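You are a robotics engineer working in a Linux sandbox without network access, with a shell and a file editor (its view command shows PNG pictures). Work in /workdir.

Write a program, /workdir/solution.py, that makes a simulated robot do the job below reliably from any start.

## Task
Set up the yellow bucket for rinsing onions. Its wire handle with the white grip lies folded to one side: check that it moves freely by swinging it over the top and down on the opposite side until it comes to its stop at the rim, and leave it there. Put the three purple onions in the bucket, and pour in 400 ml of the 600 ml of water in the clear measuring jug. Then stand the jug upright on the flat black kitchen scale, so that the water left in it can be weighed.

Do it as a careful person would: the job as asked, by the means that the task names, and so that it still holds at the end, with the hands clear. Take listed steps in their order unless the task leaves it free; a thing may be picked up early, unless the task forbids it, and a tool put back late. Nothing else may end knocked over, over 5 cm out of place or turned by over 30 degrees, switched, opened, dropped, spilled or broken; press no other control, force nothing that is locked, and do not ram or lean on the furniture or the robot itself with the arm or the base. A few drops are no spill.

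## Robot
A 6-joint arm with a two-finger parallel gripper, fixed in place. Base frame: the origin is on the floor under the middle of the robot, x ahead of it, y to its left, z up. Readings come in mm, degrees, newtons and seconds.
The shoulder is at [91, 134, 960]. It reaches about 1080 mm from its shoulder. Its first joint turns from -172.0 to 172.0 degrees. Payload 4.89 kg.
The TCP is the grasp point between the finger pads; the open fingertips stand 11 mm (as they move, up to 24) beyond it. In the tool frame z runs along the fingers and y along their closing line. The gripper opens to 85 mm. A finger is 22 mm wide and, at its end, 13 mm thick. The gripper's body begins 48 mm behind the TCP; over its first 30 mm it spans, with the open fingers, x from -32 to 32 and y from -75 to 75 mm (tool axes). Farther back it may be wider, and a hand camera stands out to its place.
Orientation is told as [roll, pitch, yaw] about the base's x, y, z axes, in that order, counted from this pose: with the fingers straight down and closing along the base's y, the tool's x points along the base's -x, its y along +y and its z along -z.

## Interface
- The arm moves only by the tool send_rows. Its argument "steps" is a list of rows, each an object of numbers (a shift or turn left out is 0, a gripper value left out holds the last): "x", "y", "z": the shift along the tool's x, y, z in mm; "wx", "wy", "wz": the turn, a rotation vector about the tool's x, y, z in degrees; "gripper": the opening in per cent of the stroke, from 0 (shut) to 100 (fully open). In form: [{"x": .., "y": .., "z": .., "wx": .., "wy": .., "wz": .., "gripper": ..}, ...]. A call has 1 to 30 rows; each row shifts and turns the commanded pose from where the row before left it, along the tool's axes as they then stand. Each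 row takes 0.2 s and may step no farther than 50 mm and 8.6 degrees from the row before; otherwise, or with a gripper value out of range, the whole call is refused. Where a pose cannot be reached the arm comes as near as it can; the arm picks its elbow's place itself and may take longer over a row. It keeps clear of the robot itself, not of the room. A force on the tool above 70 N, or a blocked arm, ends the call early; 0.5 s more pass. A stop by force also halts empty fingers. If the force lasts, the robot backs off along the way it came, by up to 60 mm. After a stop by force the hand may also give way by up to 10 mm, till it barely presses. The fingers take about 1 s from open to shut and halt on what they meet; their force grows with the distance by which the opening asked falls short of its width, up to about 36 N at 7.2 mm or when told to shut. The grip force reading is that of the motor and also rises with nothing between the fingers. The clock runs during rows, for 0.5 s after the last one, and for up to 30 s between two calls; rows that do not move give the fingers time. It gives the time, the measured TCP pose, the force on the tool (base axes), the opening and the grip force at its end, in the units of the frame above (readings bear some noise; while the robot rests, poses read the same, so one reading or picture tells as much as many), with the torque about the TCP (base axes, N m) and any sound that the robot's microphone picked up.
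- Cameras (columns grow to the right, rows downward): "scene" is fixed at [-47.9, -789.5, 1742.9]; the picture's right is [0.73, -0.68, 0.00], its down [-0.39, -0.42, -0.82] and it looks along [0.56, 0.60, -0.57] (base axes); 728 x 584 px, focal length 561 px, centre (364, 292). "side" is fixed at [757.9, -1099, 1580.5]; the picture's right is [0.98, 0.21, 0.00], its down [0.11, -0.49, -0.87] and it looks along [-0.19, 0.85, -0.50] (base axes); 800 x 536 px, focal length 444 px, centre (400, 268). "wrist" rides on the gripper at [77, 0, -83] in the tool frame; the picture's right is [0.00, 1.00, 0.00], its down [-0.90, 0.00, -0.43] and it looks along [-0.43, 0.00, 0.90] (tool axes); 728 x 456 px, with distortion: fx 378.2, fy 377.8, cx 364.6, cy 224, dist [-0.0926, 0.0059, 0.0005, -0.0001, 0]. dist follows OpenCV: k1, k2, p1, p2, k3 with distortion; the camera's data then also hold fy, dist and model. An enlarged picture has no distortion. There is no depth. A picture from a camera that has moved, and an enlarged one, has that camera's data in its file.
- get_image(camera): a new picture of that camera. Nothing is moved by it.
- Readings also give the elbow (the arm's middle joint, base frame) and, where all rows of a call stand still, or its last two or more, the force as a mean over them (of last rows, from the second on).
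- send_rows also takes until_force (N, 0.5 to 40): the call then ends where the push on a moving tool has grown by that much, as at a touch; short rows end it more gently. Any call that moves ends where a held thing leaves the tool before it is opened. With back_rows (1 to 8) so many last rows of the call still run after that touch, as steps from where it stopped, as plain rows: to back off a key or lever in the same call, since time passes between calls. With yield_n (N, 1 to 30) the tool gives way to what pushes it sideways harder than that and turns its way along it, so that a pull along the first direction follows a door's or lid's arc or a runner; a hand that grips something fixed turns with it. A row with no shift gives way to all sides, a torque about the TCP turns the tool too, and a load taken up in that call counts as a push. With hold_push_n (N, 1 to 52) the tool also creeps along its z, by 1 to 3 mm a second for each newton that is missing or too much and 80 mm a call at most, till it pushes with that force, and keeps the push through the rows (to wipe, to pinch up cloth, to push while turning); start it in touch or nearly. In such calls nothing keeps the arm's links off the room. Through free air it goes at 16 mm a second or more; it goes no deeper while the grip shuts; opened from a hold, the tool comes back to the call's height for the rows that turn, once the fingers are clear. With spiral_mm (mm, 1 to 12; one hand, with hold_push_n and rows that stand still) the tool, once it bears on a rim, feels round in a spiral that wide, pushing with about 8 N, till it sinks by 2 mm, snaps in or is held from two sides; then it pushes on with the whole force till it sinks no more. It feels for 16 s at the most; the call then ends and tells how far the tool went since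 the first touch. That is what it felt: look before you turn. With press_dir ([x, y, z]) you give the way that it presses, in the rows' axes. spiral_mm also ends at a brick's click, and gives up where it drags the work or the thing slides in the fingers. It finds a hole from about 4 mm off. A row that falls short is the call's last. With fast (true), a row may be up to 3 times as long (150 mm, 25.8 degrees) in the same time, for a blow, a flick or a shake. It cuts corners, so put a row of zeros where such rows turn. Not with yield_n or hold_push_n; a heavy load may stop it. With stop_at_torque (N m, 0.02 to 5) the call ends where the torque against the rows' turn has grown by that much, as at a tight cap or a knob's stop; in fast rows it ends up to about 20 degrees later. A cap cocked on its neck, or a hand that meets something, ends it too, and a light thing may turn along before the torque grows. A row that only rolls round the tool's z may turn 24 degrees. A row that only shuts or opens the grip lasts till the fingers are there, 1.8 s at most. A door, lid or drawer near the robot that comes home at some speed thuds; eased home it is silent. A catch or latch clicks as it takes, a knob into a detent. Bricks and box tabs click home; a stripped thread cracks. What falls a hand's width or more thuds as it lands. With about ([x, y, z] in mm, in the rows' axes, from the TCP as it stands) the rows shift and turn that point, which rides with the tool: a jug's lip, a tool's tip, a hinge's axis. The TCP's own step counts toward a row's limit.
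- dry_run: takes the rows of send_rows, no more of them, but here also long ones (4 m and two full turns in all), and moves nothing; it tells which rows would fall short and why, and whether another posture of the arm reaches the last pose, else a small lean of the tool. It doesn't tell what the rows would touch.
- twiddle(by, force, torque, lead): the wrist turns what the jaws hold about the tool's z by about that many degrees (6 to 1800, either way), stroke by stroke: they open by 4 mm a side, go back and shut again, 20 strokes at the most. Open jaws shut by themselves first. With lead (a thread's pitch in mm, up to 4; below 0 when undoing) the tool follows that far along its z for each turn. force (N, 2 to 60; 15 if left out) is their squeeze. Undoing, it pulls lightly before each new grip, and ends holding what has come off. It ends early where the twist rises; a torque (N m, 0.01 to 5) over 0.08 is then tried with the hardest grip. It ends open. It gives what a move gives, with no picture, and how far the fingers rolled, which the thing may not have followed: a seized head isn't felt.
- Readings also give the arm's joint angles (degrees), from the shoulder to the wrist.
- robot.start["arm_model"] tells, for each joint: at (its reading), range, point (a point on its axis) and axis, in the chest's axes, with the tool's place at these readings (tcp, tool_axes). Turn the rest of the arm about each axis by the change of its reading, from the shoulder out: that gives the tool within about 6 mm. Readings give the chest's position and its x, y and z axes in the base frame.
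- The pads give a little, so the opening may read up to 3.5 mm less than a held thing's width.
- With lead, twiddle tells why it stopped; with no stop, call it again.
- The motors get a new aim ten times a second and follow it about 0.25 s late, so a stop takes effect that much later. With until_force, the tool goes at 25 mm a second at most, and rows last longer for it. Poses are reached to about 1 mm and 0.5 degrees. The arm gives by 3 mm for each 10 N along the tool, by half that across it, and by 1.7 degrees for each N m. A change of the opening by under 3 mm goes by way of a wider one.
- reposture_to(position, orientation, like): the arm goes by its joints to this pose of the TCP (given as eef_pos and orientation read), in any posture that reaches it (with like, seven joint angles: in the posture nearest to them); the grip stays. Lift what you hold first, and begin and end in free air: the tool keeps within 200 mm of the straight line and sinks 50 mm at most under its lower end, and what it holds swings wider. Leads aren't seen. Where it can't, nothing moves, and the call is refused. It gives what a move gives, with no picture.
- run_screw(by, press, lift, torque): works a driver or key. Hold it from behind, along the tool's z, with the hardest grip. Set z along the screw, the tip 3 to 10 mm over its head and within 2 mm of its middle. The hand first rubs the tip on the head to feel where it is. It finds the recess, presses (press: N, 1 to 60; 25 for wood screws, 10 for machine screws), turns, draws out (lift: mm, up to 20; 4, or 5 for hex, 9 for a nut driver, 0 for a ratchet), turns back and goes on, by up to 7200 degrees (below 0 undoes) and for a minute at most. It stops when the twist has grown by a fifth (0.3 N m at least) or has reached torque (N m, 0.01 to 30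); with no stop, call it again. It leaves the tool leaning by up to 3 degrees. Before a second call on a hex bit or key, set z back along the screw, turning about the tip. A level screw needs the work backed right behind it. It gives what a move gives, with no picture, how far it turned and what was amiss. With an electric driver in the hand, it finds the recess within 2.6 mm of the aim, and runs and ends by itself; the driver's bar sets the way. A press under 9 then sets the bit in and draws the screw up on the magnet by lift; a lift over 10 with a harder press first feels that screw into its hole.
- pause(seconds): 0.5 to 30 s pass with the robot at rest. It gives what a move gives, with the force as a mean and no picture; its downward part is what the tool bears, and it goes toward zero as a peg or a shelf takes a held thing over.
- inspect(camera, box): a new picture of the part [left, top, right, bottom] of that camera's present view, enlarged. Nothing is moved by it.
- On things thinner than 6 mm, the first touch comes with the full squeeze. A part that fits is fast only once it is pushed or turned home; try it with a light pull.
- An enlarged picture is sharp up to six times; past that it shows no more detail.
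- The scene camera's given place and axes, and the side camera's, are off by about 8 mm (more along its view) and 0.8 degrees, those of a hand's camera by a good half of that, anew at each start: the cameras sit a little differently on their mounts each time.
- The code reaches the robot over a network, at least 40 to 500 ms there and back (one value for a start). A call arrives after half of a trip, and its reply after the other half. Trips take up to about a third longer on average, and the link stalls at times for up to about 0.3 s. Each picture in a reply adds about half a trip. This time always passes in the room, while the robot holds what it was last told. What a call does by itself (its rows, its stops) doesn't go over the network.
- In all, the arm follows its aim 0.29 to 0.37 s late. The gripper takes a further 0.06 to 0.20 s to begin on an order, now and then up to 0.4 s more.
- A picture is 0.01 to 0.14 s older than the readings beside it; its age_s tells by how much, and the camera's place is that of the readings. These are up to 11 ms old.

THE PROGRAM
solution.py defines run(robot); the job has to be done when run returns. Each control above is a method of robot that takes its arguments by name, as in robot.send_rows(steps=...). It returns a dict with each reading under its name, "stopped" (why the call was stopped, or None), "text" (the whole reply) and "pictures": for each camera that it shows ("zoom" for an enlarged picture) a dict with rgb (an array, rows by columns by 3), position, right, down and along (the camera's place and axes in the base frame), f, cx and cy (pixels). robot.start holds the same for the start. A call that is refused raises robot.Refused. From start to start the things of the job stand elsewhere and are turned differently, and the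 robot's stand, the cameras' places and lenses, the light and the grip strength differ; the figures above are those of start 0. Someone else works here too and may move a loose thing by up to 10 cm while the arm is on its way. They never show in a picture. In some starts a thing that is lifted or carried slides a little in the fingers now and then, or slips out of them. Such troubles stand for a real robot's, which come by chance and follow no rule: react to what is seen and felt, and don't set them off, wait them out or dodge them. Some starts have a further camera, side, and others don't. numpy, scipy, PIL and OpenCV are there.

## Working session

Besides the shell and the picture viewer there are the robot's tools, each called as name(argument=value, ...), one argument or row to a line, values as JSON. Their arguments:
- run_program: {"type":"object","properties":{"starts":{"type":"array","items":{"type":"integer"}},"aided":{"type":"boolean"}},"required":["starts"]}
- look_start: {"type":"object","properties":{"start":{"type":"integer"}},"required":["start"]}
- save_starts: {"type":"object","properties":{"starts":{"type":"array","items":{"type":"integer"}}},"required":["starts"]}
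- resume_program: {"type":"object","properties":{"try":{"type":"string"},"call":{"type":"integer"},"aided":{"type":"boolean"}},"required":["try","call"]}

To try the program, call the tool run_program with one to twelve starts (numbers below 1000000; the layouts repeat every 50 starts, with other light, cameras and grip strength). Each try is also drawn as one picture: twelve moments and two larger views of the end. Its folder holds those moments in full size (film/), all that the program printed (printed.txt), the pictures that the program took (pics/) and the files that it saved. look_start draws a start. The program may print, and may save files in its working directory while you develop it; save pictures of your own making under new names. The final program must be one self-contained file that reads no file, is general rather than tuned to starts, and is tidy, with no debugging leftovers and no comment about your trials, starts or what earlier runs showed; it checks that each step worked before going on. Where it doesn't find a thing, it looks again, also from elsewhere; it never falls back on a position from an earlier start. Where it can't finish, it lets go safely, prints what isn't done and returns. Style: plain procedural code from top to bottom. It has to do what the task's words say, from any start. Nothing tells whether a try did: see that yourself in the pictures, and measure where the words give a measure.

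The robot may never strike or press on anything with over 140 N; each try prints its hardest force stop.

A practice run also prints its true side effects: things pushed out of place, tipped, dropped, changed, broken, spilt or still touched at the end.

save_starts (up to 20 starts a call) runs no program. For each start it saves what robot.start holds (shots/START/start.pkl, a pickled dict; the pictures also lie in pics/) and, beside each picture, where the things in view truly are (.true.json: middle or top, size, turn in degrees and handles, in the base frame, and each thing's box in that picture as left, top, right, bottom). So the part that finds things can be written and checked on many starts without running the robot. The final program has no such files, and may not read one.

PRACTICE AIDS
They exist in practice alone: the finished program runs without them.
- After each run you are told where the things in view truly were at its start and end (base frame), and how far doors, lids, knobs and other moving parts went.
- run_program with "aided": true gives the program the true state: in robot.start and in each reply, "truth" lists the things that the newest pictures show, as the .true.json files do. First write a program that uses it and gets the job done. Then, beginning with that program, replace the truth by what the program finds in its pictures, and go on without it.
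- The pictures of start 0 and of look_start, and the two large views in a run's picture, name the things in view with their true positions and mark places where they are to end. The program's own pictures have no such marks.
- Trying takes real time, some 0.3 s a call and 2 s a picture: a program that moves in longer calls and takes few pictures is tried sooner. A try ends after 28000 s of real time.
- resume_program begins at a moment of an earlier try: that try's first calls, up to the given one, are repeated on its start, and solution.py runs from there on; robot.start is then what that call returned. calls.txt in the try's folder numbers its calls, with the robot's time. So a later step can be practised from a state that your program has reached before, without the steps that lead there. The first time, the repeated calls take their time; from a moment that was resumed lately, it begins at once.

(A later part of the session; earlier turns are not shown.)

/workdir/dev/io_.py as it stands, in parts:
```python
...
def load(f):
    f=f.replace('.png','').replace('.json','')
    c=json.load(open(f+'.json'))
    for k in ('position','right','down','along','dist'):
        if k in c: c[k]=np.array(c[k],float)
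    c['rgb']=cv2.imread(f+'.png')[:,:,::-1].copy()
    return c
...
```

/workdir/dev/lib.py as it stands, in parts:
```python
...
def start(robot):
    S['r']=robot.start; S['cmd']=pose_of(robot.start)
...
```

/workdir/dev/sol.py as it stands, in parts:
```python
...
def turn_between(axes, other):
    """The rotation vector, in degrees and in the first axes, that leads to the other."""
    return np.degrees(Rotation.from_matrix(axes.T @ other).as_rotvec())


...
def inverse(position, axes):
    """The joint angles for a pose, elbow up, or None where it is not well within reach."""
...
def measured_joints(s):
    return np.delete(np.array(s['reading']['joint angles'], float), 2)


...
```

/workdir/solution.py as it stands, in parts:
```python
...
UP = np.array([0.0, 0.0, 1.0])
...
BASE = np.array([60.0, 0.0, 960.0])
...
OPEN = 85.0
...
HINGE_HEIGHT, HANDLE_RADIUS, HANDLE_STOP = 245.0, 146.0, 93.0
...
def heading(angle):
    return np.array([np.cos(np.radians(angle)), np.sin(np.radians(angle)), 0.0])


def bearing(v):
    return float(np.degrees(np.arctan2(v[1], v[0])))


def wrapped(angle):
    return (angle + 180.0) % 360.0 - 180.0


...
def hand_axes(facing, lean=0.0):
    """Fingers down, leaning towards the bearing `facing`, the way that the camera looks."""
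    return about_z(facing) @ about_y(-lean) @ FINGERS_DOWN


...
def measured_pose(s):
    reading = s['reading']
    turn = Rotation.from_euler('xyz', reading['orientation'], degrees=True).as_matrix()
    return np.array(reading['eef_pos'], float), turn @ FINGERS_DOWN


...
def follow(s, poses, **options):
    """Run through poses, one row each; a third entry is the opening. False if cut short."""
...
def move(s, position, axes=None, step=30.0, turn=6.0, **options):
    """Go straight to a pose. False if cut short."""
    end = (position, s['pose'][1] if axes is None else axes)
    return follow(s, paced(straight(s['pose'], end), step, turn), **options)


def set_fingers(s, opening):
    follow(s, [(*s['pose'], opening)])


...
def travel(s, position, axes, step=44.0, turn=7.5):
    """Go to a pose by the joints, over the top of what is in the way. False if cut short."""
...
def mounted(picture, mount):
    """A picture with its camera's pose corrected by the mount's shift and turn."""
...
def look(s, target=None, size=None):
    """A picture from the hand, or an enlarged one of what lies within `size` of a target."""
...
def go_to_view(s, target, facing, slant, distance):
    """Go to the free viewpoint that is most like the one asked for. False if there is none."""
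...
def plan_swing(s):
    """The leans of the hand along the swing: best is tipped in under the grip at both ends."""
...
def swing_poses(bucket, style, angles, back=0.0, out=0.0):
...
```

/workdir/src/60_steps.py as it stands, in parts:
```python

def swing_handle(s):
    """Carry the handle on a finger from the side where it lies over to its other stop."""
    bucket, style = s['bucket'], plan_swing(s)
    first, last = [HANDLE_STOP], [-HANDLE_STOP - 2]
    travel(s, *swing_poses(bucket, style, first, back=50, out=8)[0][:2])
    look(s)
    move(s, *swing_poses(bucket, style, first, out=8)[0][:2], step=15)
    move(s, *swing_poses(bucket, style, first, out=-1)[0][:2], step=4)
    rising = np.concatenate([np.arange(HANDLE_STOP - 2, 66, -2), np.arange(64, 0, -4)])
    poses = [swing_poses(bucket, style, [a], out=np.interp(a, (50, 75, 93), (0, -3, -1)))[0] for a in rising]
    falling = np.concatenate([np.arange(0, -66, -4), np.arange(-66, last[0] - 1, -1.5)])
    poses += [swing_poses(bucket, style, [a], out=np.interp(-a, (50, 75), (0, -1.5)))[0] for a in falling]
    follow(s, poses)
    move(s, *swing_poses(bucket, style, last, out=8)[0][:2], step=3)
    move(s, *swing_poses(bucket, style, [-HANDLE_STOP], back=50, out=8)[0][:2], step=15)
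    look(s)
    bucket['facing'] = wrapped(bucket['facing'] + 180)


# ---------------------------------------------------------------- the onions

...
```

```bash
cd /workdir; cat dev/aided1.py dev/vis0.py dev/io_.py dev/truthdata.py mont.py
```

```text
def T(r,n): return [o for o in r['truth'] if o['name']==n]
def run(robot):
    r=robot.start
    s={'robot':robot,'reading':r,'held':None,'clutter':None,'mount':np.zeros(6),'bench':900.}
    s['pose']=measured_pose(s)
    s['lens']=mounted(r['pictures']['wrist'],s['mount']); s['lens']['axes']=s['pose'][1].T@s['lens']['axes']
    def update(r):
        b=T(r,'bucket')[0]; j=T(r,'measuring jug')[0]
        s['bucket']={'foot':np.array(b['centre'][:2]+[900.]),'facing':wrapped(b['yaw']+90)}
        s['jug']={'foot':np.array(j['centre'][:2]+[900.])-15*heading(j['yaw']),'facing':j['yaw']}
        s['onions']=[np.array(o['centre']) for o in T(r,'red onion')]
    update(r); pan=np.array(T(r,'kitchen scale pan')[0]['top'])
    for x,y,z,f,l in ((580,-360,1290,80,10),(470,-150,1390,0,0),(630,40,1330,-90,0),(690,-170,1250,-160,-10),(560,-330,1250,-20,5)):
        travel(s,np.array([x,y,z],float),hand_axes(f,l)); look(s)
    rim=s['bucket']['foot']+230*UP
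    a=bearing(rim-BASE)
    for f,sl,d in ((a,25,400),(a+80,25,400),(a+150,0,300)):
        if go_to_view(s,rim,f,sl,d): look(s)
        else: print('no view',f)
    swing_handle(s)
    for o in sorted(s['onions'],key=lambda o:o[0]): fetch_onion(s,o)
    jug=s['jug']; mid=jug['foot']+90*UP
    for f,sl,d in ((60,25,330),(-30,0,330),(-110,25,330)):
        if go_to_view(s,mid,f,sl,d): look(s,mid,110)
        else: print('no view',f)
    spout=jug['facing']+180
    roll=0 if inverse(*standing_pose(jug['foot'],spout,0)) is not None else 180
    p,R=standing_pose(jug['foot'],spout,roll)
    travel(s,p+110*UP,R); look(s)
    move(s,p,step=20); w0=rest(s,5)[2]; set_fingers(s,0)
    s['jug']=None
    move(s,p+40*UP,step=8); w1=rest(s,10)[2]; look(s)
    sp,entry=plan_pour(s,roll)
    up=raised(s,measured_joints(s),entry(0)[0][2]-900)
    move(s,*forward(up)[:2],step=20)
    travel(s,*entry(0),step=25,turn=4)
    follow(s,paced(entry,15,2))
    out=[]
    for t in (40,44,48,52,56,60,63,66,68,70):
        move(s,*pouring_pose(s['bucket'],sp,t,roll),turn=1)
        a=rest(s,2)[2]; b=rest(s,5)[2]; out.append((t,round((a-w1)*102),round((b-w1)*102)))
        if t in(56,70): look(s); robot.get_image(camera='side')
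    print(w0,w1,sp,out)
    follow(s,paced(lambda u:pouring_pose(s['bucket'],sp,70+u*(ENTRY_TILT-70),roll),20,3))
    follow(s,paced(lambda u:entry(1-u),20,3))
    print((rest(s,10)[2]-w1)*102)
    p,R=standing_pose(pan,0,roll)
    travel(s,p+60*UP,R,step=30,turn=5)
    move(s,p-6*UP,step=8,until_force=3)
    print(s['reading']['stopped'],s['pose'][0]-p)
    set_fingers(s,OPEN); move(s,p+120*UP); look(s)
    robot.inspect(camera='side',box=(project(mounted(r['pictures']['side'],np.zeros(6)),pan)[[0,1,0,1]]+[-90,-70,90,60]).astype(int).tolist())
from lib import *
from scipy.optimize import least_squares
def axes(cam): return np.stack([cam['right'],cam['down'],cam['along']],1)
def rays(cam,uv):
    uv=np.atleast_2d(np.asarray(uv,float))
    xd=(uv[:,0]-cam['cx'])/cam['f']; yd=(uv[:,1]-cam['cy'])/cam.get('fy',cam['f'])
    x,y=xd.copy(),yd.copy()
    if 'dist' in cam:
        k1,k2,p1,p2,k3=cam['dist']
        for _ in range(12):
            r2=x*x+y*y; s=1+k1*r2+k2*r2**2+k3*r2**3
            x,y=(xd-2*p1*x*y-p2*(r2+2*x*x))/s,(yd-p1*(r2+2*y*y)-2*p2*x*y)/s
    return np.stack([x,y,np.ones_like(x)],1)@axes(cam).T
def hit(cam,uv,z):
    d=rays(cam,uv); return cam['position']+d*((z-cam['position'][2])/d[:,2])[:,None]
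def ortho(cam,x0,y0,nx,ny,z,res=1.):
    X,Y=np.meshgrid(x0+np.arange(nx)*res,y0+np.arange(ny)*res)
    P=np.stack([X.ravel(),Y.ravel(),np.full(X.size,z)],1)
    uv=proj(cam,P); d=(P-cam['position'])@axes(cam)
    uv[(d[:,2]<=0)|(np.hypot(d[:,0],d[:,1])>1.35*d[:,2])]=-9
    uv=uv.reshape(ny,nx,2).astype(np.float32)
    return cv2.remap(cam['rgb'],uv[...,0],uv[...,1],cv2.INTER_LINEAR)
def corrected(cam,d,frame=None):
    A=axes(cam) ; c=dict(cam)
    B=A@Rot.from_rotvec(np.radians(d[3:6])).as_matrix()
    c['position']=cam['position']+A@d[:3]; c['right'],c['down'],c['along']=B.T
    return c
def matches(cams,d,z,reach):
    x0,y0,nx,ny=350,-650,700,900
    cs=[corrected(c,d) for c in cams]
    O=[ortho(c,x0,y0,nx,ny,z) for c in cs]
    G=[];W=[]
    for o in O:
        g=np.log(o.astype(np.float32).sum(2)+10)
        G.append(cv2.GaussianBlur(g,(0,0),1.2)-cv2.GaussianBlur(g,(0,0),6))
        h=cv2.cvtColor(cv2.GaussianBlur(o,(0,0),2),cv2.COLOR_RGB2HSV)
        w=(h[...,2]>70)&(h[...,1]<135)&(h[...,1]>15)&(h[...,0]<45)
        w=cv2.morphologyEx(w.astype(np.uint8),cv2.MORPH_CLOSE,np.ones((13,13)))
        W.append(cv2.erode(w,np.ones((45,45))))
    out=[];h=16
    for i in range(len(cs)):
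        for j in range(i+1,len(cs)):
            m=W[i]&W[j]; b=h+reach+1; m[:b]=m[-b:]=0; m[:,:b]=m[:,-b:]=0
            pts=cv2.goodFeaturesToTrack(G[i],60,0.005,22,mask=m,blockSize=11)
            for u,v in ([] if pts is None else pts[:,0].astype(int)):
                s=cv2.matchTemplate(G[j][v-h-reach:v+h+reach+1,u-h-reach:u+h+reach+1],G[i][v-h:v+h+1,u-h:u+h+1],cv2.TM_CCOEFF_NORMED)
                _,top,_,(a,b)=cv2.minMaxLoc(s)
                if top<0.75 or not(0<a<2*reach and 0<b<2*reach): continue
                da=.5*(s[b,a-1]-s[b,a+1])/(s[b,a-1]+s[b,a+1]-2*top-1e-9); db=.5*(s[b-1,a]-s[b+1,a])/(s[b-1,a]+s[b+1,a]-2*top-1e-9)
                out.append((i,j,*proj(cs[i],[x0+u,y0+v,z])[0],*proj(cs[j],[x0+u+a+da-reach,y0+v+b+db-reach,z])[0]))
    return np.array(out)
def calibrate(cams,z0=900.,zs=10):
    p=np.r_[np.zeros(6),z0]
    for reach in (24,6):
        M=matches(cams,p[:6],p[6],reach)
        def res(p):
            cs=[corrected(c,p[:6]) for c in cams]
            A=np.zeros((len(M),3));B=A.copy()
            for k,c in enumerate(cs):
                a=M[:,0]==k;b=M[:,1]==k
                if a.any(): A[a]=hit(c,M[a,2:4],p[6])
                if b.any(): B[b]=hit(c,M[b,4:6],p[6])
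            return np.r_[(A-B)[:,:2].ravel(),p[:3]/5,p[3:6]/.5,(p[6]-z0)/zs]
        for sc in (5,.5): p=least_squares(res,p,loss='cauchy',f_scale=sc).x
        print(len(M),np.round(p,2),np.median(np.abs(res(p))))
    return p
import json,cv2,numpy as np,glob,os
def load(f):
    f=f.replace('.png','').replace('.json','')
    c=json.load(open(f+'.json'))
    for k in ('position','right','down','along','dist'):
        if k in c: c[k]=np.array(c[k],float)
    c['rgb']=cv2.imread(f+'.png')[:,:,::-1].copy()
    return c
def run_dir(n): return glob.glob(f'/workdir/runs/{n:03d}_*')[0]
def pic(n,k): return load(glob.glob(run_dir(n)+f'/pics/{k:03d}_*.png')[0])
def save(f,rgb): cv2.imwrite(f,np.ascontiguousarray(rgb[:,:,::-1]) if rgb.ndim==3 else rgb)
import json,numpy as np
def things(s):
    t=json.load(open(f'/workdir/shots/{s%50}/pics/000_scene.true.json'))['things']
    g=lambda n:[o for o in t if o['name']==n]
    b=g('bucket')[0]; j=g('measuring jug')[0]; a=np.radians(j['yaw'])
    return dict(bucket={'foot':np.array(b['centre'][:2]+[900.]),'facing':(b['yaw']+90+180)%360-180},
      jug={'foot':np.array(j['centre'][:2]+[900.])-15*np.array([np.cos(a),np.sin(a),0]),'facing':j['yaw']},
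      onions=[np.array(o['centre']) for o in g('red onion')],scale=np.array(g('kitchen scale pan')[0]['top']),bench=900.,clutter=None,held=None)
import sys,cv2,numpy as np
def mont(files,out,cols=2,w=728):
    ims=[]
    for f in files:
        im=cv2.imread(f) if isinstance(f,str) else f
        ims.append(cv2.resize(im,(w,int(im.shape[0]*w/im.shape[1])),interpolation=cv2.INTER_AREA))
    rows=[]
    for i in range(0,len(ims),cols):
        r=ims[i:i+cols]; h=max(a.shape[0] for a in r)
        r=[cv2.copyMakeBorder(a,0,h-a.shape[0],0,0,0) for a in r]
        while len(r)<cols: r.append(np.zeros_like(r[0]))
        rows.append(np.hstack(r))
    cv2.imwrite(out,np.vstack(rows))
if __name__=='__main__':
    mont(sys.argv[3:],'/workdir/m.png',int(sys.argv[1]),int(sys.argv[2]))
```

```bash
cd /workdir; ls runs/010_start44 runs/010_start44/pics | head -60; python3 mont.py 2 728 runs/010_start44/pics/004_wrist.png runs/010_start44/pics/008_wrist.png runs/010_start44/pics/012_wrist.png runs/010_start44/pics/016_wrist.png runs/010_start44/pics/020_wrist.png runs/010_start44/pics/024_wrist.png
```

```text
runs/010_start44:
calls.txt
film
film.png
pics
printed.txt
solution.py

runs/010_start44/pics:
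000_scene.json
000_scene.png
000_side.json
000_side.png
000_wrist.json
000_wrist.png
004_wrist.json
004_wrist.png
008_wrist.json
008_wrist.png
012_wrist.json
012_wrist.png
016_wrist.json
016_wrist.png
020_wrist.json
020_wrist.png
024_wrist.json
024_wrist.png
028_wrist.json
028_wrist.png
032_wrist.json
032_wrist.png
037_wrist.json
037_wrist.png
050_wrist.json
050_wrist.png
054_wrist.json
054_wrist.png
068_wrist.json
068_wrist.png
072_wrist.json
072_wrist.png
084_wrist.json
084_wrist.png
087_wrist.json
087_wrist.png
098_wrist.json
098_wrist.png
102_zoom.json
102_zoom.png
105_zoom.json
105_zoom.png
109_zoom.json
109_zoom.png
112_wrist.json
112_wrist.png
121_wrist.json
121_wrist.png
145_wrist.json
145_wrist.png
146_side.json
```

View /workdir/m.png

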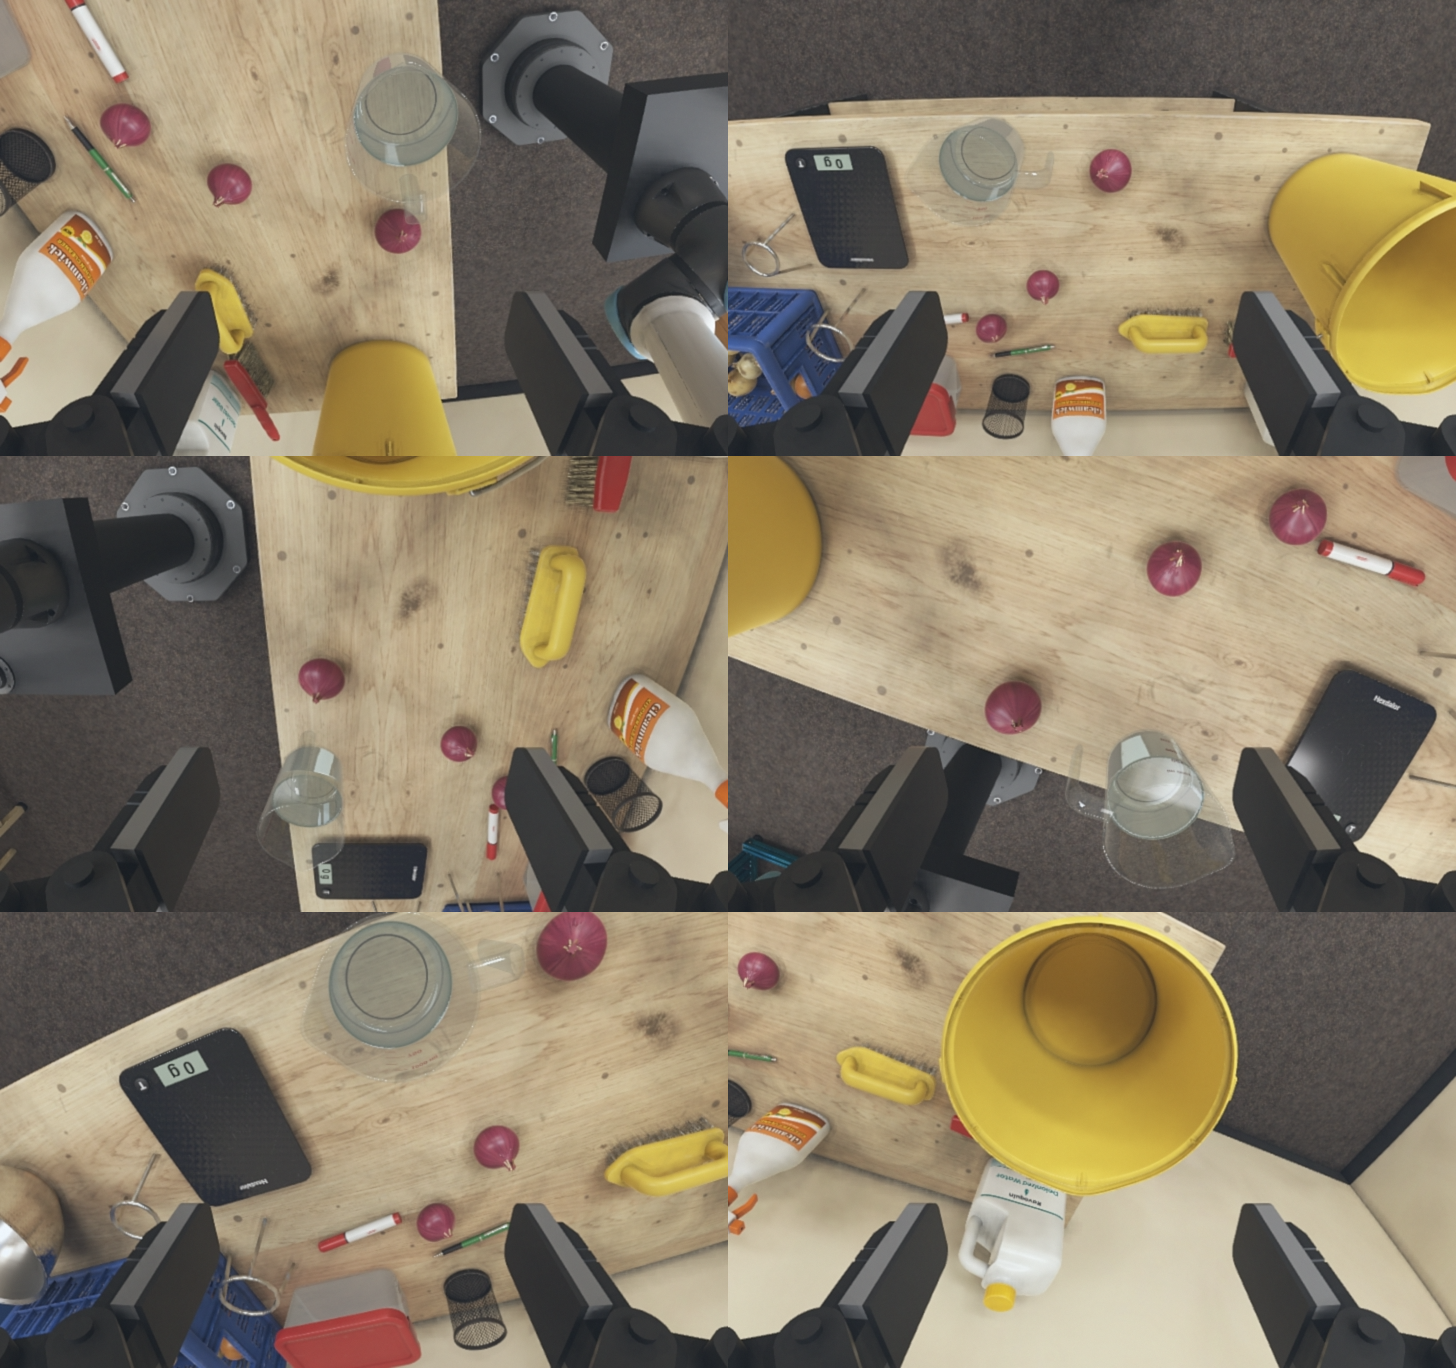

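```bash
cd /workdir; python3 - <<'E'
import re
p='src/60_steps.py'; t=open(p).read()
a=t.index('def swing_handle'); b=t.index('# ---------------------------------------------------------------- the onions')
t=t[:a]+'''def carry_handle(s, style):
    """From before the rim, get a finger under the handle and carry it over to its other stop."""
    bucket = s['bucket']
    near = np.concatenate([np.arange(HANDLE_STOP - 1, 66, -2), np.arange(64, 0, -4)])
    angles = np.concatenate([near, [0], -near[::-1], [-HANDLE_STOP - 1, -HANDLE_STOP - 2]])
    done = (move(s, *swing_poses(bucket, style, [HANDLE_STOP], back=45, gap=8)[0][:2], step=15)
            and move(s, *swing_poses(bucket, style, [HANDLE_STOP], gap=8)[0][:2], step=12)
            and move(s, *swing_poses(bucket, style, [HANDLE_STOP])[0][:2], step=3)
            and follow(s, swing_poses(bucket, style, angles))
            and move(s, *swing_poses(bucket, style, [-HANDLE_STOP], gap=10)[0][:2], step=3))
    set_fingers(s, OPEN)
    move(s, s['pose'][0] - 45 * s['pose'][1][:, 2], step=12)
    return done


def swing_handle(s):
    bucket, style = s['bucket'], plan_swing(s)
    travel(s, *swing_poses(bucket, style, [HANDLE_STOP], back=45, gap=8)[0][:2])
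    look(s)
    print('swing', carry_handle(s, style), style['spot'], style['sway'], style['leans'][[0, -1]])
    look(s)
    bucket['facing'] = wrapped(bucket['facing'] + 180)


'''+t[b:]
open(p,'w').write(t)
E
cat > dev/aided2.py <<'E'
def T(r,n): return [o for o in r['truth'] if o['name']==n]
def run(robot):
    r=robot.start
    s={'robot':robot,'reading':r,'held':None,'clutter':None,'mount':np.zeros(6),'bench':900.}
    s['pose']=measured_pose(s)
    s['lens']=mounted(r['pictures']['wrist'],s['mount']); s['lens']['axes']=s['pose'][1].T@s['lens']['axes']
    def update(r):
        b=T(r,'bucket')[0]; j=T(r,'measuring jug')[0]
        s['bucket']={'foot':np.array(b['centre'][:2]+[900.]),'facing':wrapped(b['yaw']+90)}
        s['jug']={'foot':np.array(j['centre'][:2]+[900.])-15*heading(j['yaw']),'facing':j['yaw']}
        s['onions']=[np.array(o['centre']) for o in T(r,'red onion')]
    update(r); pan=np.array(T(r,'kitchen scale pan')[0]['top'])
    for x,y,z,f,l in ((580,-360,1290,80,10),(470,-150,1390,0,0),(630,40,1330,-90,0),(690,-170,1250,-160,-10),(560,-330,1250,-20,5)):
        travel(s,np.array([x,y,z],float),hand_axes(f,l)); look(s)
    update(robot.get_image(camera='scene'))
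    rim=s['bucket']['foot']+230*UP
    a=bearing(rim-BASE)
    for f,sl,d in ((a,25,400),(a+80,25,400),(a+150,0,300)):
        if go_to_view(s,rim,f,sl,d): look(s)
        else: print('no view',f)
    swing_handle(s)
    jug=s['jug']; mid=jug['foot']+90*UP
    for f,sl,d in ((60,25,330),(-30,0,330),(-110,25,330)):
        if go_to_view(s,mid,f,sl,d): look(s,mid,110)
        else: print('no view',f)
E
cat src/*.py dev/aided2.py > solution.py
```

```text
(no output)
```

run_program(
  starts=[44,46,12,0,38,41],
  aided=true,
)

```text
start 44: the program ran to its end; ended at 112 s after 49 calls; force stops 0; side effects: none; picture: runs/013_start44/film.png
truly, at the start (base frame, mm): bucket handle middle [776.0, 297.0, 1138.0], turned to -93.0 degrees (shut 93.0, open -93.0); red onion middle [573.0, -120.0, 932.0], turned -125.0 degrees; bucket middle [651.0, 253.0, 1032.0], turned -71.0 degrees; red onion middle [780.0, -232.0, 931.0], turned -167.0 degrees; red onion middle [878.0, -334.0, 926.0], turned -7.0 degrees; measuring jug middle [548.0, -285.0, 972.0], turned 88.0 degrees; kitchen scale pan top [662.0, -550.0, 918.0], turned -90.0 degrees
truly, at the end (base frame, mm): bucket handle middle [765.0, 295.0, 1138.0], turned to -93.0 degrees (shut 93.0, open -93.0); red onion middle [573.0, -120.0, 932.0], turned -125.0 degrees; bucket middle [638.0, 259.0, 1032.0], turned -74.0 degrees; red onion middle [780.0, -232.0, 931.0], turned -167.0 degrees; red onion middle [878.0, -334.0, 926.0], turned -7.0 degrees; measuring jug middle [548.0, -285.0, 972.0], turned 88.0 degrees; kitchen scale pan top [662.0, -550.0, 918.0], turned -90.0 degrees; kitchen scale middle [644.0, -550.0, 909.0], turned -90.0 degrees
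truly, parts that move: bucket handle turns from 93 (shut) to -93 (open) degrees: -93 at the start, -93 to -93 on the way, -93 at the end; kitchen scale tare button slides from 0 (shut) to 2 (open) mm: -0 at the start, -0 to -0 on the way, -0 at the end; spray bottle trigger turns from 0 (shut) to 20 (open) degrees: -0 at the start, -0 to -0 on the way, -0 at the end; left packing bench drawer slides from 0 (shut) to 415 (open) mm: 0 at the start, 0 to 0 on the way, 0 at the end
swing True -45 36 [-44.  44.]

start 46: the program ran to its end; ended at 84 s after 45 calls; force stops 0; side effects: hand brush tipped; hand brush was pushed out of place; bucket was pushed out of place; picture: runs/013_start46/film.png
truly, at the start (base frame, mm): bucket handle middle [802.0, 273.0, 1138.0], turned to -93.0 degrees (shut 93.0, open -93.0); red onion middle [685.0, -155.0, 932.0], turned -119.0 degrees; bucket middle [669.0, 274.0, 1032.0], turned -90.0 degrees; red onion middle [537.0, -163.0, 931.0], turned -74.0 degrees; red onion middle [928.0, -164.0, 926.0], turned -13.0 degrees; measuring jug middle [632.0, -375.0, 972.0], turned -11.0 degrees; kitchen scale pan top [612.0, -550.0, 918.0], turned -90.0 degrees
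truly, at the end (base frame, mm): bucket handle middle [891.0, 151.0, 1138.0], turned to -93.0 degrees (shut 93.0, open -93.0); red onion middle [685.0, -155.0, 932.0], turned -119.0 degrees; bucket middle [758.0, 163.0, 1032.0], turned -95.0 degrees; red onion middle [537.0, -163.0, 931.0], turned -74.0 degrees; red onion middle [928.0, -164.0, 926.0], turned -13.0 degrees; measuring jug middle [632.0, -375.0, 972.0], turned -11.0 degrees; kitchen scale pan top [612.0, -550.0, 918.0], turned -90.0 degrees; kitchen scale middle [594.0, -550.0, 909.0], turned -90.0 degrees; marker pen middle [824.0, -450.0, 909.0], turned -82.0 degrees; large sizing ring middle [810.0, -614.0, 949.0], turned 0.0 degrees; pen middle [904.0, -290.0, 905.0], turned -78.0 degrees; spray bottle trigger middle [1004.0, -133.0, 1125.0], turned to -0.0 degrees (shut 0.0, open 20.0); kitchen scale tare button middle [508.0, -605.0, 919.0], slid to -0.0 (shut 0.0, open 2.0); lid middle [974.0, -520.0, 996.0], turned -90.0 degrees
truly, parts that move: bucket handle turns from 93 (shut) to -93 (open) degrees: -93 at the start, -93 to -93 on the way, -93 at the end; kitchen scale tare button slides from 0 (shut) to 2 (open) mm: -0 at the start, -0 to -0 on the way, -0 at the end; spray bottle trigger turns from 0 (shut) to 20 (open) degrees: -0 at the start, -0 to -0 on the way, -0 at the end
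swing False -35 36 [-44.  44.]

start 12: the program ran to its end; ended at 90 s after 48 calls; force stops 0; side effects: none; picture: runs/013_start12/film.png
truly, at the start (base frame, mm): bucket handle middle [700.0, 329.0, 1138.0], turned to -93.0 degrees (shut 93.0, open -93.0); red onion middle [488.0, -59.0, 932.0], turned -180.0 degrees; bucket middle [582.0, 268.0, 1032.0], turned -63.0 degrees; red onion middle [768.0, -261.0, 931.0], turned 163.0 degrees; red onion middle [803.0, -147.0, 926.0], turned 162.0 degrees; measuring jug middle [558.0, -240.0, 972.0], turned -11.0 degrees; kitchen scale pan top [562.0, -550.0, 918.0], turned -90.0 degrees
truly, at the end (base frame, mm): bucket handle middle [465.0, 198.0, 1138.0], turned to 93.0 degrees (shut 93.0, open -93.0); red onion middle [488.0, -59.0, 932.0], turned -180.0 degrees; bucket middle [582.0, 260.0, 1032.0], turned -62.0 degrees; red onion middle [768.0, -261.0, 931.0], turned 163.0 degrees; red onion middle [803.0, -147.0, 926.0], turned 162.0 degrees; measuring jug middle [558.0, -240.0, 972.0], turned -11.0 degrees; kitchen scale pan top [562.0, -550.0, 918.0], turned -90.0 degrees; scrubbing brush middle [774.0, -17.0, 942.0], turned -90.0 degrees; spray bottle trigger middle [954.0, -133.0, 1125.0], turned to -0.0 degrees (shut 0.0, open 20.0); pen middle [854.0, -290.0, 905.0], turned -78.0 degrees
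truly, parts that move: bucket handle turns from 93 (shut) to -93 (open) degrees: -93 at the start, -93 to 93 on the way, 93 at the end; spray bottle trigger turns from 0 (shut) to 20 (open) degrees: -0 at the start, -0 to -0 on the way, -0 at the end; kitchen scale tare button slides from 0 (shut) to 2 (open) mm: -0 at the start, -0 to -0 on the way, -0 at the end
swing True 35 36 [-44.  44.]

start 0: the program crashed; ended at 91 s after 38 calls; force stops 0; side effects: bucket is still touched; bucket/bail is still touched; picture: runs/013_start0/film.png
truly, at the start (base frame, mm): bucket handle middle [752.0, 172.0, 1138.0], turned to -93.0 degrees (shut 93.0, open -93.0); red onion middle [769.0, -133.0, 932.0], turned -38.0 degrees; bucket middle [619.0, 173.0, 1032.0], turned -90.0 degrees; red onion middle [775.0, -32.0, 931.0], turned 8.0 degrees; red onion middle [851.0, -309.0, 926.0], turned 114.0 degrees; measuring jug middle [583.0, -273.0, 972.0], turned 48.0 degrees; kitchen scale pan top [662.0, -600.0, 918.0], turned -90.0 degrees
truly, at the end (base frame, mm): bucket handle middle [470.0, 158.0, 1181.0], turned to 72.3 degrees (shut 93.0, open -93.0); red onion middle [769.0, -133.0, 932.0], turned -38.0 degrees; bucket middle [611.0, 165.0, 1042.0], turned -89.0 degrees; red onion middle [775.0, -32.0, 931.0], turned 8.0 degrees; red onion middle [851.0, -309.0, 926.0], turned 114.0 degrees; measuring jug middle [583.0, -273.0, 972.0], turned 48.0 degrees; kitchen scale pan top [662.0, -600.0, 918.0], turned -90.0 degrees
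truly, parts that move: bucket handle turns from 93 (shut) to -93 (open) degrees: -93 at the start, -93 to 74.6 on the way, 72.3 at the end; spray bottle trigger turns from 0 (shut) to 20 (open) degrees: -0 at the start, -0 to -0 on the way, -0 at the end; left packing bench drawer slides from 0 (shut) to 415 (open) mm: 0 at the start, 0 to 0 on the way, 0 at the end
swing False 0 24 [-29.  20.]
Traceback (most recent call last):
  File "solution.py", line 646, in run
    if go_to_view(s,mid,f,sl,d): look(s,mid,110)
       ~~~~~~~~~~^^^^^^^^^^^^^^
  File "solution.py", line 406, in go_to_view
    return travel(s, *pose)
  File "solution.py", line 316, in travel
    raise Unfinished('there is no free way for the arm')
<run_path>.Unfinished: there is no free way for the arm

start 38: the program ran to its end; ended at 101 s after 47 calls; force stops 0; side effects: none; picture: runs/013_start38/film.png
truly, at the start (base frame, mm): bucket handle middle [512.0, 139.0, 1138.0], turned to -93.0 degrees (shut 93.0, open -93.0); red onion middle [544.0, -85.0, 932.0], turned -178.0 degrees; bucket middle [644.0, 151.0, 1032.0], turned 95.0 degrees; red onion middle [662.0, -61.0, 931.0], turned 80.0 degrees; red onion middle [831.0, -323.0, 926.0], turned -38.0 degrees; measuring jug middle [586.0, -238.0, 972.0], turned -153.0 degrees; kitchen scale pan top [662.0, -550.0, 918.0], turned -90.0 degrees
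truly, at the end (base frame, mm): bucket handle middle [770.0, 144.0, 1138.0], turned to 93.0 degrees (shut 93.0, open -93.0); red onion middle [544.0, -85.0, 932.0], turned -178.0 degrees; bucket middle [638.0, 149.0, 1032.0], turned 88.0 degrees; red onion middle [662.0, -61.0, 931.0], turned 80.0 degrees; red onion middle [831.0, -323.0, 926.0], turned -38.0 degrees; measuring jug middle [586.0, -238.0, 972.0], turned -153.0 degrees; kitchen scale pan top [662.0, -550.0, 918.0], turned -90.0 degrees; scrubbing brush middle [874.0, -17.0, 942.0], turned -90.0 degrees; spray bottle trigger middle [1054.0, -133.0, 1125.0], turned to -0.0 degrees (shut 0.0, open 20.0)
truly, parts that move: bucket handle turns from 93 (shut) to -93 (open) degrees: -93 at the start, -93 to 93 on the way, 93 at the end; kitchen scale tare button slides from 0 (shut) to 2 (open) mm: -0 at the start, -0 to -0 on the way, -0 at the end; spray bottle trigger turns from 0 (shut) to 20 (open) degrees: -0 at the start, -0 to -0 on the way, -0 at the end; left packing bench drawer slides from 0 (shut) to 415 (open) mm: 0 at the start, 0 to 0 on the way, 0 at the end
swing False 0 12 [-11.  29.]

start 41: the program ran to its end; ended at 94 s after 49 calls; force stops 0; side effects: none; picture: runs/013_start41/film.png
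truly, at the start (base frame, mm): bucket handle middle [507.0, 115.0, 1138.0], turned to -93.0 degrees (shut 93.0, open -93.0); red onion middle [572.0, -129.0, 932.0], turned -55.0 degrees; bucket middle [639.0, 126.0, 1032.0], turned 95.0 degrees; red onion middle [702.0, -106.0, 931.0], turned -58.0 degrees; red onion middle [801.0, -295.0, 926.0], turned 12.0 degrees; measuring jug middle [647.0, -335.0, 972.0], turned 51.0 degrees; kitchen scale pan top [662.0, -550.0, 918.0], turned -90.0 degrees
truly, at the end (base frame, mm): bucket handle middle [757.0, 129.0, 1138.0], turned to 93.0 degrees (shut 93.0, open -93.0); red onion middle [572.0, -129.0, 932.0], turned -55.0 degrees; bucket middle [624.0, 122.0, 1032.0], turned 93.0 degrees; red onion middle [702.0, -106.0, 931.0], turned -58.0 degrees; red onion middle [801.0, -295.0, 926.0], turned 12.0 degrees; measuring jug middle [647.0, -335.0, 972.0], turned 51.0 degrees; kitchen scale pan top [662.0, -550.0, 918.0], turned -90.0 degrees; kitchen scale middle [644.0, -550.0, 909.0], turned -90.0 degrees; marker pen middle [874.0, -450.0, 909.0], turned -82.0 degrees; pen middle [954.0, -290.0, 905.0], turned -78.0 degrees; kitchen scale tare button middle [558.0, -605.0, 919.0], slid to -0.0 (shut 0.0, open 2.0); large sizing ring middle [860.0, -614.0, 949.0], turned 0.0 degrees; spray bottle trigger middle [1054.0, -133.0, 1125.0], turned to -0.0 degrees (shut 0.0, open 20.0)
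truly, parts that move: bucket handle turns from 93 (shut) to -93 (open) degrees: -93 at the start, -93 to 93 on the way, 93 at the end; kitchen scale tare button slides from 0 (shut) to 2 (open) mm: -0 at the start, -0 to -0 on the way, -0 at the end; spray bottle trigger turns from 0 (shut) to 20 (open) degrees: -0 at the start, -0 to -0 on the way, -0 at the end; left packing bench drawer slides from 0 (shut) to 415 (open) mm: 0 at the start, 0 to 0 on the way, 0 at the end
swing True 0 24 [-14.  29.]
```

```bash
cd /workdir; for s in 46 0 38 44; do echo == $s; cut -c1-260 runs/013_start$s/calls.txt | sed -n '28,44p'; done; ls runs/013_start46/film
```

```text
== 46
28 57.7 s pause
29 57.9 s get_image
30 58.9 s send_rows
31 60.9 s send_rows
32 61.9 s send_rows
33 63.8 s send_rows
34 65.0 s pause
35 65.2 s get_image
36 72.0 s send_rows
37 73.0 s send_rows
38 74.2 s pause
39 74.3 s inspect
40 78.2 s send_rows
41 79.3 s pause
42 79.5 s inspect
43 83.0 s send_rows
44 84.2 s pause
== 0
28 63.8 s pause
29 64.4 s get_image
30 66.0 s send_rows
31 68.3 s send_rows
32 70.6 s send_rows
33 77.9 s send_rows
34 85.0 s send_rows
35 86.4 s send_rows
36 88.8 s send_rows
37 90.3 s pause
38 90.8 s get_image
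== 38
28 58.6 s pause
29 58.9 s get_image
30 60.1 s send_rows
31 62.2 s send_rows
32 64.1 s send_rows
33 71.0 s send_rows
34 77.8 s send_rows
35 78.9 s send_rows
36 81.0 s send_rows
37 82.3 s pause
38 82.6 s get_image
39 88.0 s send_rows
40 89.3 s pause
41 89.6 s inspect
42 93.7 s send_rows
43 95.0 s pause
44 95.2 s inspect
== 44
28 65.9 s pause
29 66.3 s get_image
30 67.7 s send_rows
31 70.0 s send_rows
32 72.0 s send_rows
33 79.0 s send_rows
34 86.0 s send_rows
35 87.2 s send_rows
36 89.3 s send_rows
37 90.5 s send_rows
38 92.7 s send_rows
39 94.1 s pause
40 94.4 s get_image
41 98.6 s send_rows
42 99.9 s pause
43 100.3 s inspect
44 104.5 s send_rows
00_0s.png
01_8s.png
02_19s.png
03_25s.png
04_26s.png
05_32s.png
06_52s.png
07_58s.png
08_64s.png
09_72s.png
10_84s.png
11_84s.png
```

View /workdir/runs/013_start46/film.png

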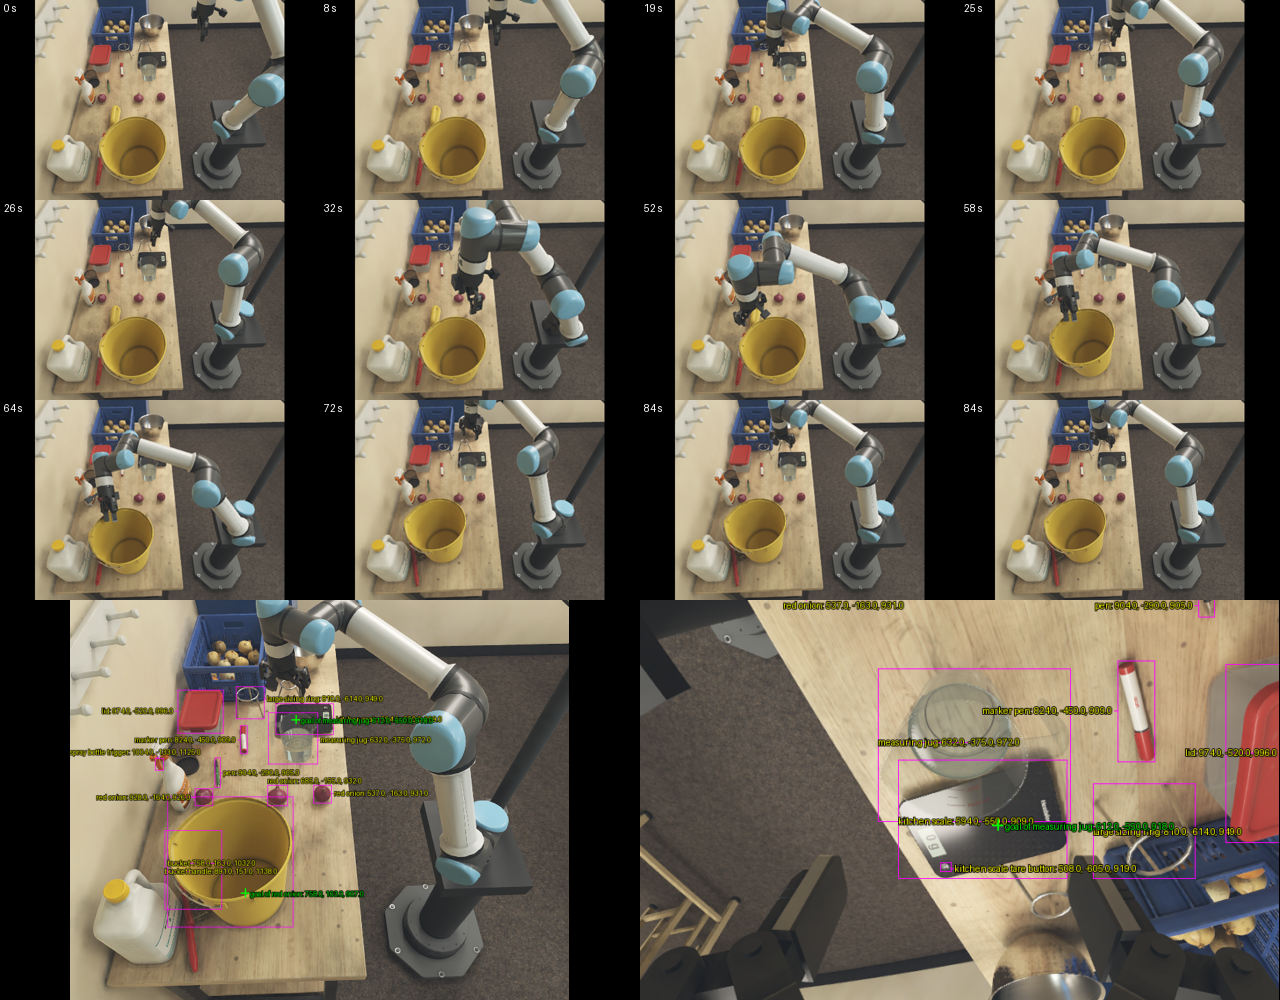

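```bash
cd /workdir; cat > dev/logwrap.py <<'E'


import pickle, traceback
_run = run
class _Log:
    def __init__(self, robot): self._r = robot; self.start = robot.start; self.Refused = robot.Refused; self.log = [('start', {}, {k: v for k, v in robot.start.items() if k != 'pictures'})]
    def __getattr__(self, name):
        f = getattr(self._r, name)
        def call(**kw):
            r = f(**kw)
            self.log.append((name, kw, {k: v for k, v in r.items() if k != 'pictures'}))
            return r
        return call
def run(robot):
    w = _Log(robot)
    try: _run(w)
    finally: pickle.dump(w.log, open('log.pkl', 'wb'))
E
cat src/*.py dev/aided2.py dev/logwrap.py > solution.py
```

```text
(no output)
```

run_program(
  starts=[46,0],
  aided=true,
)

```text
start 46: the program ran to its end; ended at 85 s after 45 calls; force stops 0; side effects: hand brush tipped; hand brush was pushed out of place; bucket was pushed out of place; picture: runs/014_start46/film.png
truly, at the start (base frame, mm): bucket handle middle [802.0, 273.0, 1138.0], turned to -93.0 degrees (shut 93.0, open -93.0); red onion middle [685.0, -155.0, 932.0], turned -119.0 degrees; bucket middle [669.0, 274.0, 1032.0], turned -90.0 degrees; red onion middle [537.0, -163.0, 931.0], turned -74.0 degrees; red onion middle [928.0, -164.0, 926.0], turned -13.0 degrees; measuring jug middle [632.0, -375.0, 972.0], turned -11.0 degrees; kitchen scale pan top [612.0, -550.0, 918.0], turned -90.0 degrees
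truly, at the end (base frame, mm): bucket handle middle [890.0, 168.0, 1138.0], turned to -93.0 degrees (shut 93.0, open -93.0); red onion middle [685.0, -155.0, 932.0], turned -119.0 degrees; bucket middle [757.0, 160.0, 1032.0], turned -87.0 degrees; red onion middle [537.0, -163.0, 931.0], turned -74.0 degrees; red onion middle [928.0, -164.0, 926.0], turned -13.0 degrees; measuring jug middle [632.0, -375.0, 972.0], turned -11.0 degrees; kitchen scale pan top [612.0, -550.0, 918.0], turned -90.0 degrees; kitchen scale middle [594.0, -550.0, 909.0], turned -90.0 degrees; marker pen middle [824.0, -450.0, 909.0], turned -82.0 degrees; large sizing ring middle [810.0, -614.0, 949.0], turned 0.0 degrees; pen middle [904.0, -290.0, 905.0], turned -78.0 degrees; spray bottle trigger middle [1004.0, -133.0, 1125.0], turned to -0.0 degrees (shut 0.0, open 20.0); kitchen scale tare button middle [508.0, -605.0, 919.0], slid to -0.0 (shut 0.0, open 2.0); lid middle [974.0, -520.0, 996.0], turned -90.0 degrees
truly, parts that move: bucket handle turns from 93 (shut) to -93 (open) degrees: -93 at the start, -93 to -93 on the way, -93 at the end; kitchen scale tare button slides from 0 (shut) to 2 (open) mm: -0 at the start, -0 to -0 on the way, -0 at the end; spray bottle trigger turns from 0 (shut) to 20 (open) degrees: -0 at the start, -0 to -0 on the way, -0 at the end
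swing False -35 36 [-44.  44.]

start 0: the program crashed; ended at 91 s after 38 calls; force stops 0; side effects: bucket is still touched; bucket/bail is still touched; picture: runs/014_start0/film.png
truly, at the start (base frame, mm): bucket handle middle [752.0, 172.0, 1138.0], turned to -93.0 degrees (shut 93.0, open -93.0); red onion middle [769.0, -133.0, 932.0], turned -38.0 degrees; bucket middle [619.0, 173.0, 1032.0], turned -90.0 degrees; red onion middle [775.0, -32.0, 931.0], turned 8.0 degrees; red onion middle [851.0, -309.0, 926.0], turned 114.0 degrees; measuring jug middle [583.0, -273.0, 972.0], turned 48.0 degrees; kitchen scale pan top [662.0, -600.0, 918.0], turned -90.0 degrees
truly, at the end (base frame, mm): bucket handle middle [469.0, 158.0, 1181.0], turned to 72.2 degrees (shut 93.0, open -93.0); red onion middle [769.0, -133.0, 932.0], turned -38.0 degrees; bucket middle [610.0, 168.0, 1042.0], turned -88.0 degrees; red onion middle [775.0, -32.0, 931.0], turned 8.0 degrees; red onion middle [851.0, -309.0, 926.0], turned 114.0 degrees; measuring jug middle [583.0, -273.0, 972.0], turned 48.0 degrees; kitchen scale pan top [662.0, -600.0, 918.0], turned -90.0 degrees
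truly, parts that move: bucket handle turns from 93 (shut) to -93 (open) degrees: -93 at the start, -93 to 74.6 on the way, 72.2 at the end; spray bottle trigger turns from 0 (shut) to 20 (open) degrees: -0 at the start, -0 to -0 on the way, -0 at the end; left packing bench drawer slides from 0 (shut) to 415 (open) mm: 0 at the start, 0 to 0 on the way, 0 at the end
swing False 0 24 [-29.  20.]
Traceback (most recent call last):
  File "solution.py", line 663, in run
    try: _run(w)
         ~~~~^^^
  File "solution.py", line 646, in run
    if go_to_view(s,mid,f,sl,d): look(s,mid,110)
       ~~~~~~~~~~^^^^^^^^^^^^^^
  File "solution.py", line 406, in go_to_view
    return travel(s, *pose)
  File "solution.py", line 316, in travel
    raise Unfinished('there is no free way for the arm')
<run_path>.Unfinished: there is no free way for the arm
```

```bash
cd /workdir; cat src/*.py > dev/sol.py; cat > dev/showlog.py <<'E'
import sys,pickle,numpy as np
sys.path.insert(0,'/workdir/dev')
import sol
from sol import Rotation
np.set_printoptions(precision=0,suppress=True,linewidth=200)
def show(d,a,b,text=False):
    L=pickle.load(open(f'/workdir/runs/{d}/log.pkl','rb'))
    pose=sol.measured_pose({'reading':L[0][2]})
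    for k,(n,kw,r) in enumerate(L):
        if n=='send_rows':
            p,R=pose
            for st in kw['steps']:
                p=p+R@[st['x'],st['y'],st['z']]; R=R@Rotation.from_rotvec(np.radians([st['wx'],st['wy'],st['wz']])).as_matrix()
            m=sol.measured_pose({'reading':r}); q=sol.inverse(p,R)
            pose=m if r['stopped'] or np.linalg.norm(m[0]-p)>12 else (p,R)
            if a<=k<=b:
                print(k,len(kw['steps']),'t',r['t'],'cmd',p,'err',m[0]-p,'%.1f'%np.linalg.norm(sol.turn_between(R,m[1])),'q',sol.measured_joints({'reading':r}),'plan',q,'F',np.array(r['wrist_force']),'w',r['gripper_width'],r['stopped'])
                if text or r['stopped']: print('   ',r['text'][:400].replace('\n',' | '))
        elif a<=k<=b: print(k,n)
if __name__=='__main__': show(sys.argv[1],int(sys.argv[2]),int(sys.argv[3]),len(sys.argv)>4)
E
python3 dev/showlog.py 014_start46 20 35; python3 dev/showlog.py 014_start0 26 38
```

```text
20 11 t 34.9 cmd [ 665.  235. 1336.] err [-0. -1.  0.] 0.1 q [  6.  30.  22.  54.  81. -78.] plan [  6.  30.  22.  54.  81. -78.] F [ 0.  0. -0.] w 85.1 None
21 pause
22 get_image
23 15 t 40.1 cmd [ 618.  279. 1329.] err [-0.  0. -0.] 0.1 q [  17.   14.   52.   80.   96. -158.] plan [  17.   14.   52.   80.   96. -158.] F [-0. -0.  1.] w 85.1 None
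24 pause
25 get_image
26 30 t 51.8 cmd [ 745.  201. 1271.] err [-0.  0.  1.] 0.3 q [ 6. 36. 22. 62. 92. 46.] plan [ 6. 36. 22. 62. 92. 46.] F [ 0. -1. -0.] w 85.1 None
27 21 t 56.8 cmd [ 776.  165. 1191.] err [ 0. -0.  1.] 0.4 q [-12.  38.  39.  52.  42. 116.] plan [-12.  38.  39.  51.  42. 116.] F [0. 0. 5.] w 85.1 None
28 pause
29 get_image
30 1 t 59.1 cmd [ 776.  165. 1191.] err [-0. -0.  1.] 0.4 q [-12.  38.  39.  52.  42. 117.] plan [-12.  38.  39.  51.  42. 116.] F [0. 1. 2.] w 85.1 None
31 6 t 61.1 cmd [ 770.  200. 1164.] err [ 1. -5. 12.] 3.3 q [-10.  34.  48.  63.  43. 122.] plan [-10.  36.  48.  60.  41. 120.] F [-1. -4. 27.] w 85.1 None
32 1 t 62.1 cmd [ 771.  195. 1176.] err [0. 0. 0.] 0.1 q [-10.  34.  48.  63.  43. 122.] plan [-10.  34.  48.  63.  43. 122.] F [-1. -4. 26.] w 85.1 None
33 6 t 64.0 cmd [ 775.  161. 1205.] err [  0.   4. -13.] 3.2 q [-12.  38.  39.  51.  42. 116.] plan [-12.  37.  39.  54.  44. 119.] F [ 0.  0. -0.] w 85.1 None
34 pause
35 get_image
26 30 t 59.4 cmd [ 727.  169. 1214.] err [ 0. -0. -0.] 0.1 q [-3. 40. 24. 48. 73. 38.] plan [-3. 40. 24. 48. 73. 38.] F [-1.  0. -0.] w 84.8 None
27 8 t 62.2 cmd [ 752.  158. 1178.] err [ 0. -0.  0.] 0.4 q [-6. 49. 14. 40. 68. 85.] plan [-6. 49. 14. 40. 68. 84.] F [0. 0. 0.] w 84.8 None
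28 pause
29 get_image
30 1 t 65.8 cmd [ 752.  158. 1178.] err [ 1. -0. -0.] 0.3 q [-6. 49. 14. 40. 68. 85.] plan [-6. 49. 14. 40. 68. 84.] F [ 0. -0. -1.] w 84.8 None
31 6 t 68.2 cmd [ 738.  176. 1139.] err [ 0. -0. -0.] 0.3 q [-4. 40. 35. 54. 68. 86.] plan [-4. 40. 35. 54. 68. 86.] F [ 0. -0.  2.] w 84.8 None
32 5 t 70.5 cmd [ 731.  176. 1142.] err [ 0. -0.  0.] 0.3 q [-4. 38. 38. 54. 68. 86.] plan [-4. 39. 37. 54. 68. 86.] F [-0. -0. -1.] w 84.8 None
33 30 t 77.6 cmd [ 619.  171. 1295.] err [ 0.  0. -0.] 0.2 q [-6. 11. 57. 66. 66. 83.] plan [-6. 11. 57. 66. 66. 83.] F [ 1. -0. -0.] w 30.3 None
34 30 t 84.8 cmd [ 506.  176. 1145.] err [-2.  2. 13.] 0.6 q [ -9. -22. 119. 122.  62.  81.] plan [-10. -22. 120. 123.  62.  80.] F [-6.  7. 30.] w 78.0 None
35 1 t 86.1 cmd [ 504.  178. 1158.] err [ 0. -0. -0.] 0.1 q [ -9. -22. 119. 122.  63.  81.] plan [ -9. -22. 119. 121.  62.  81.] F [-5.  4. 30.] w 78.0 None
36 6 t 88.5 cmd [ 484.  160. 1194.] err [  2.  -2. -11.] 0.6 q [-14. -26. 117. 113.  60.  76.] plan [-13. -26. 115. 112.  61.  77.] F [0. 0. 6.] w 84.7 None
37 pause
38 get_image
```

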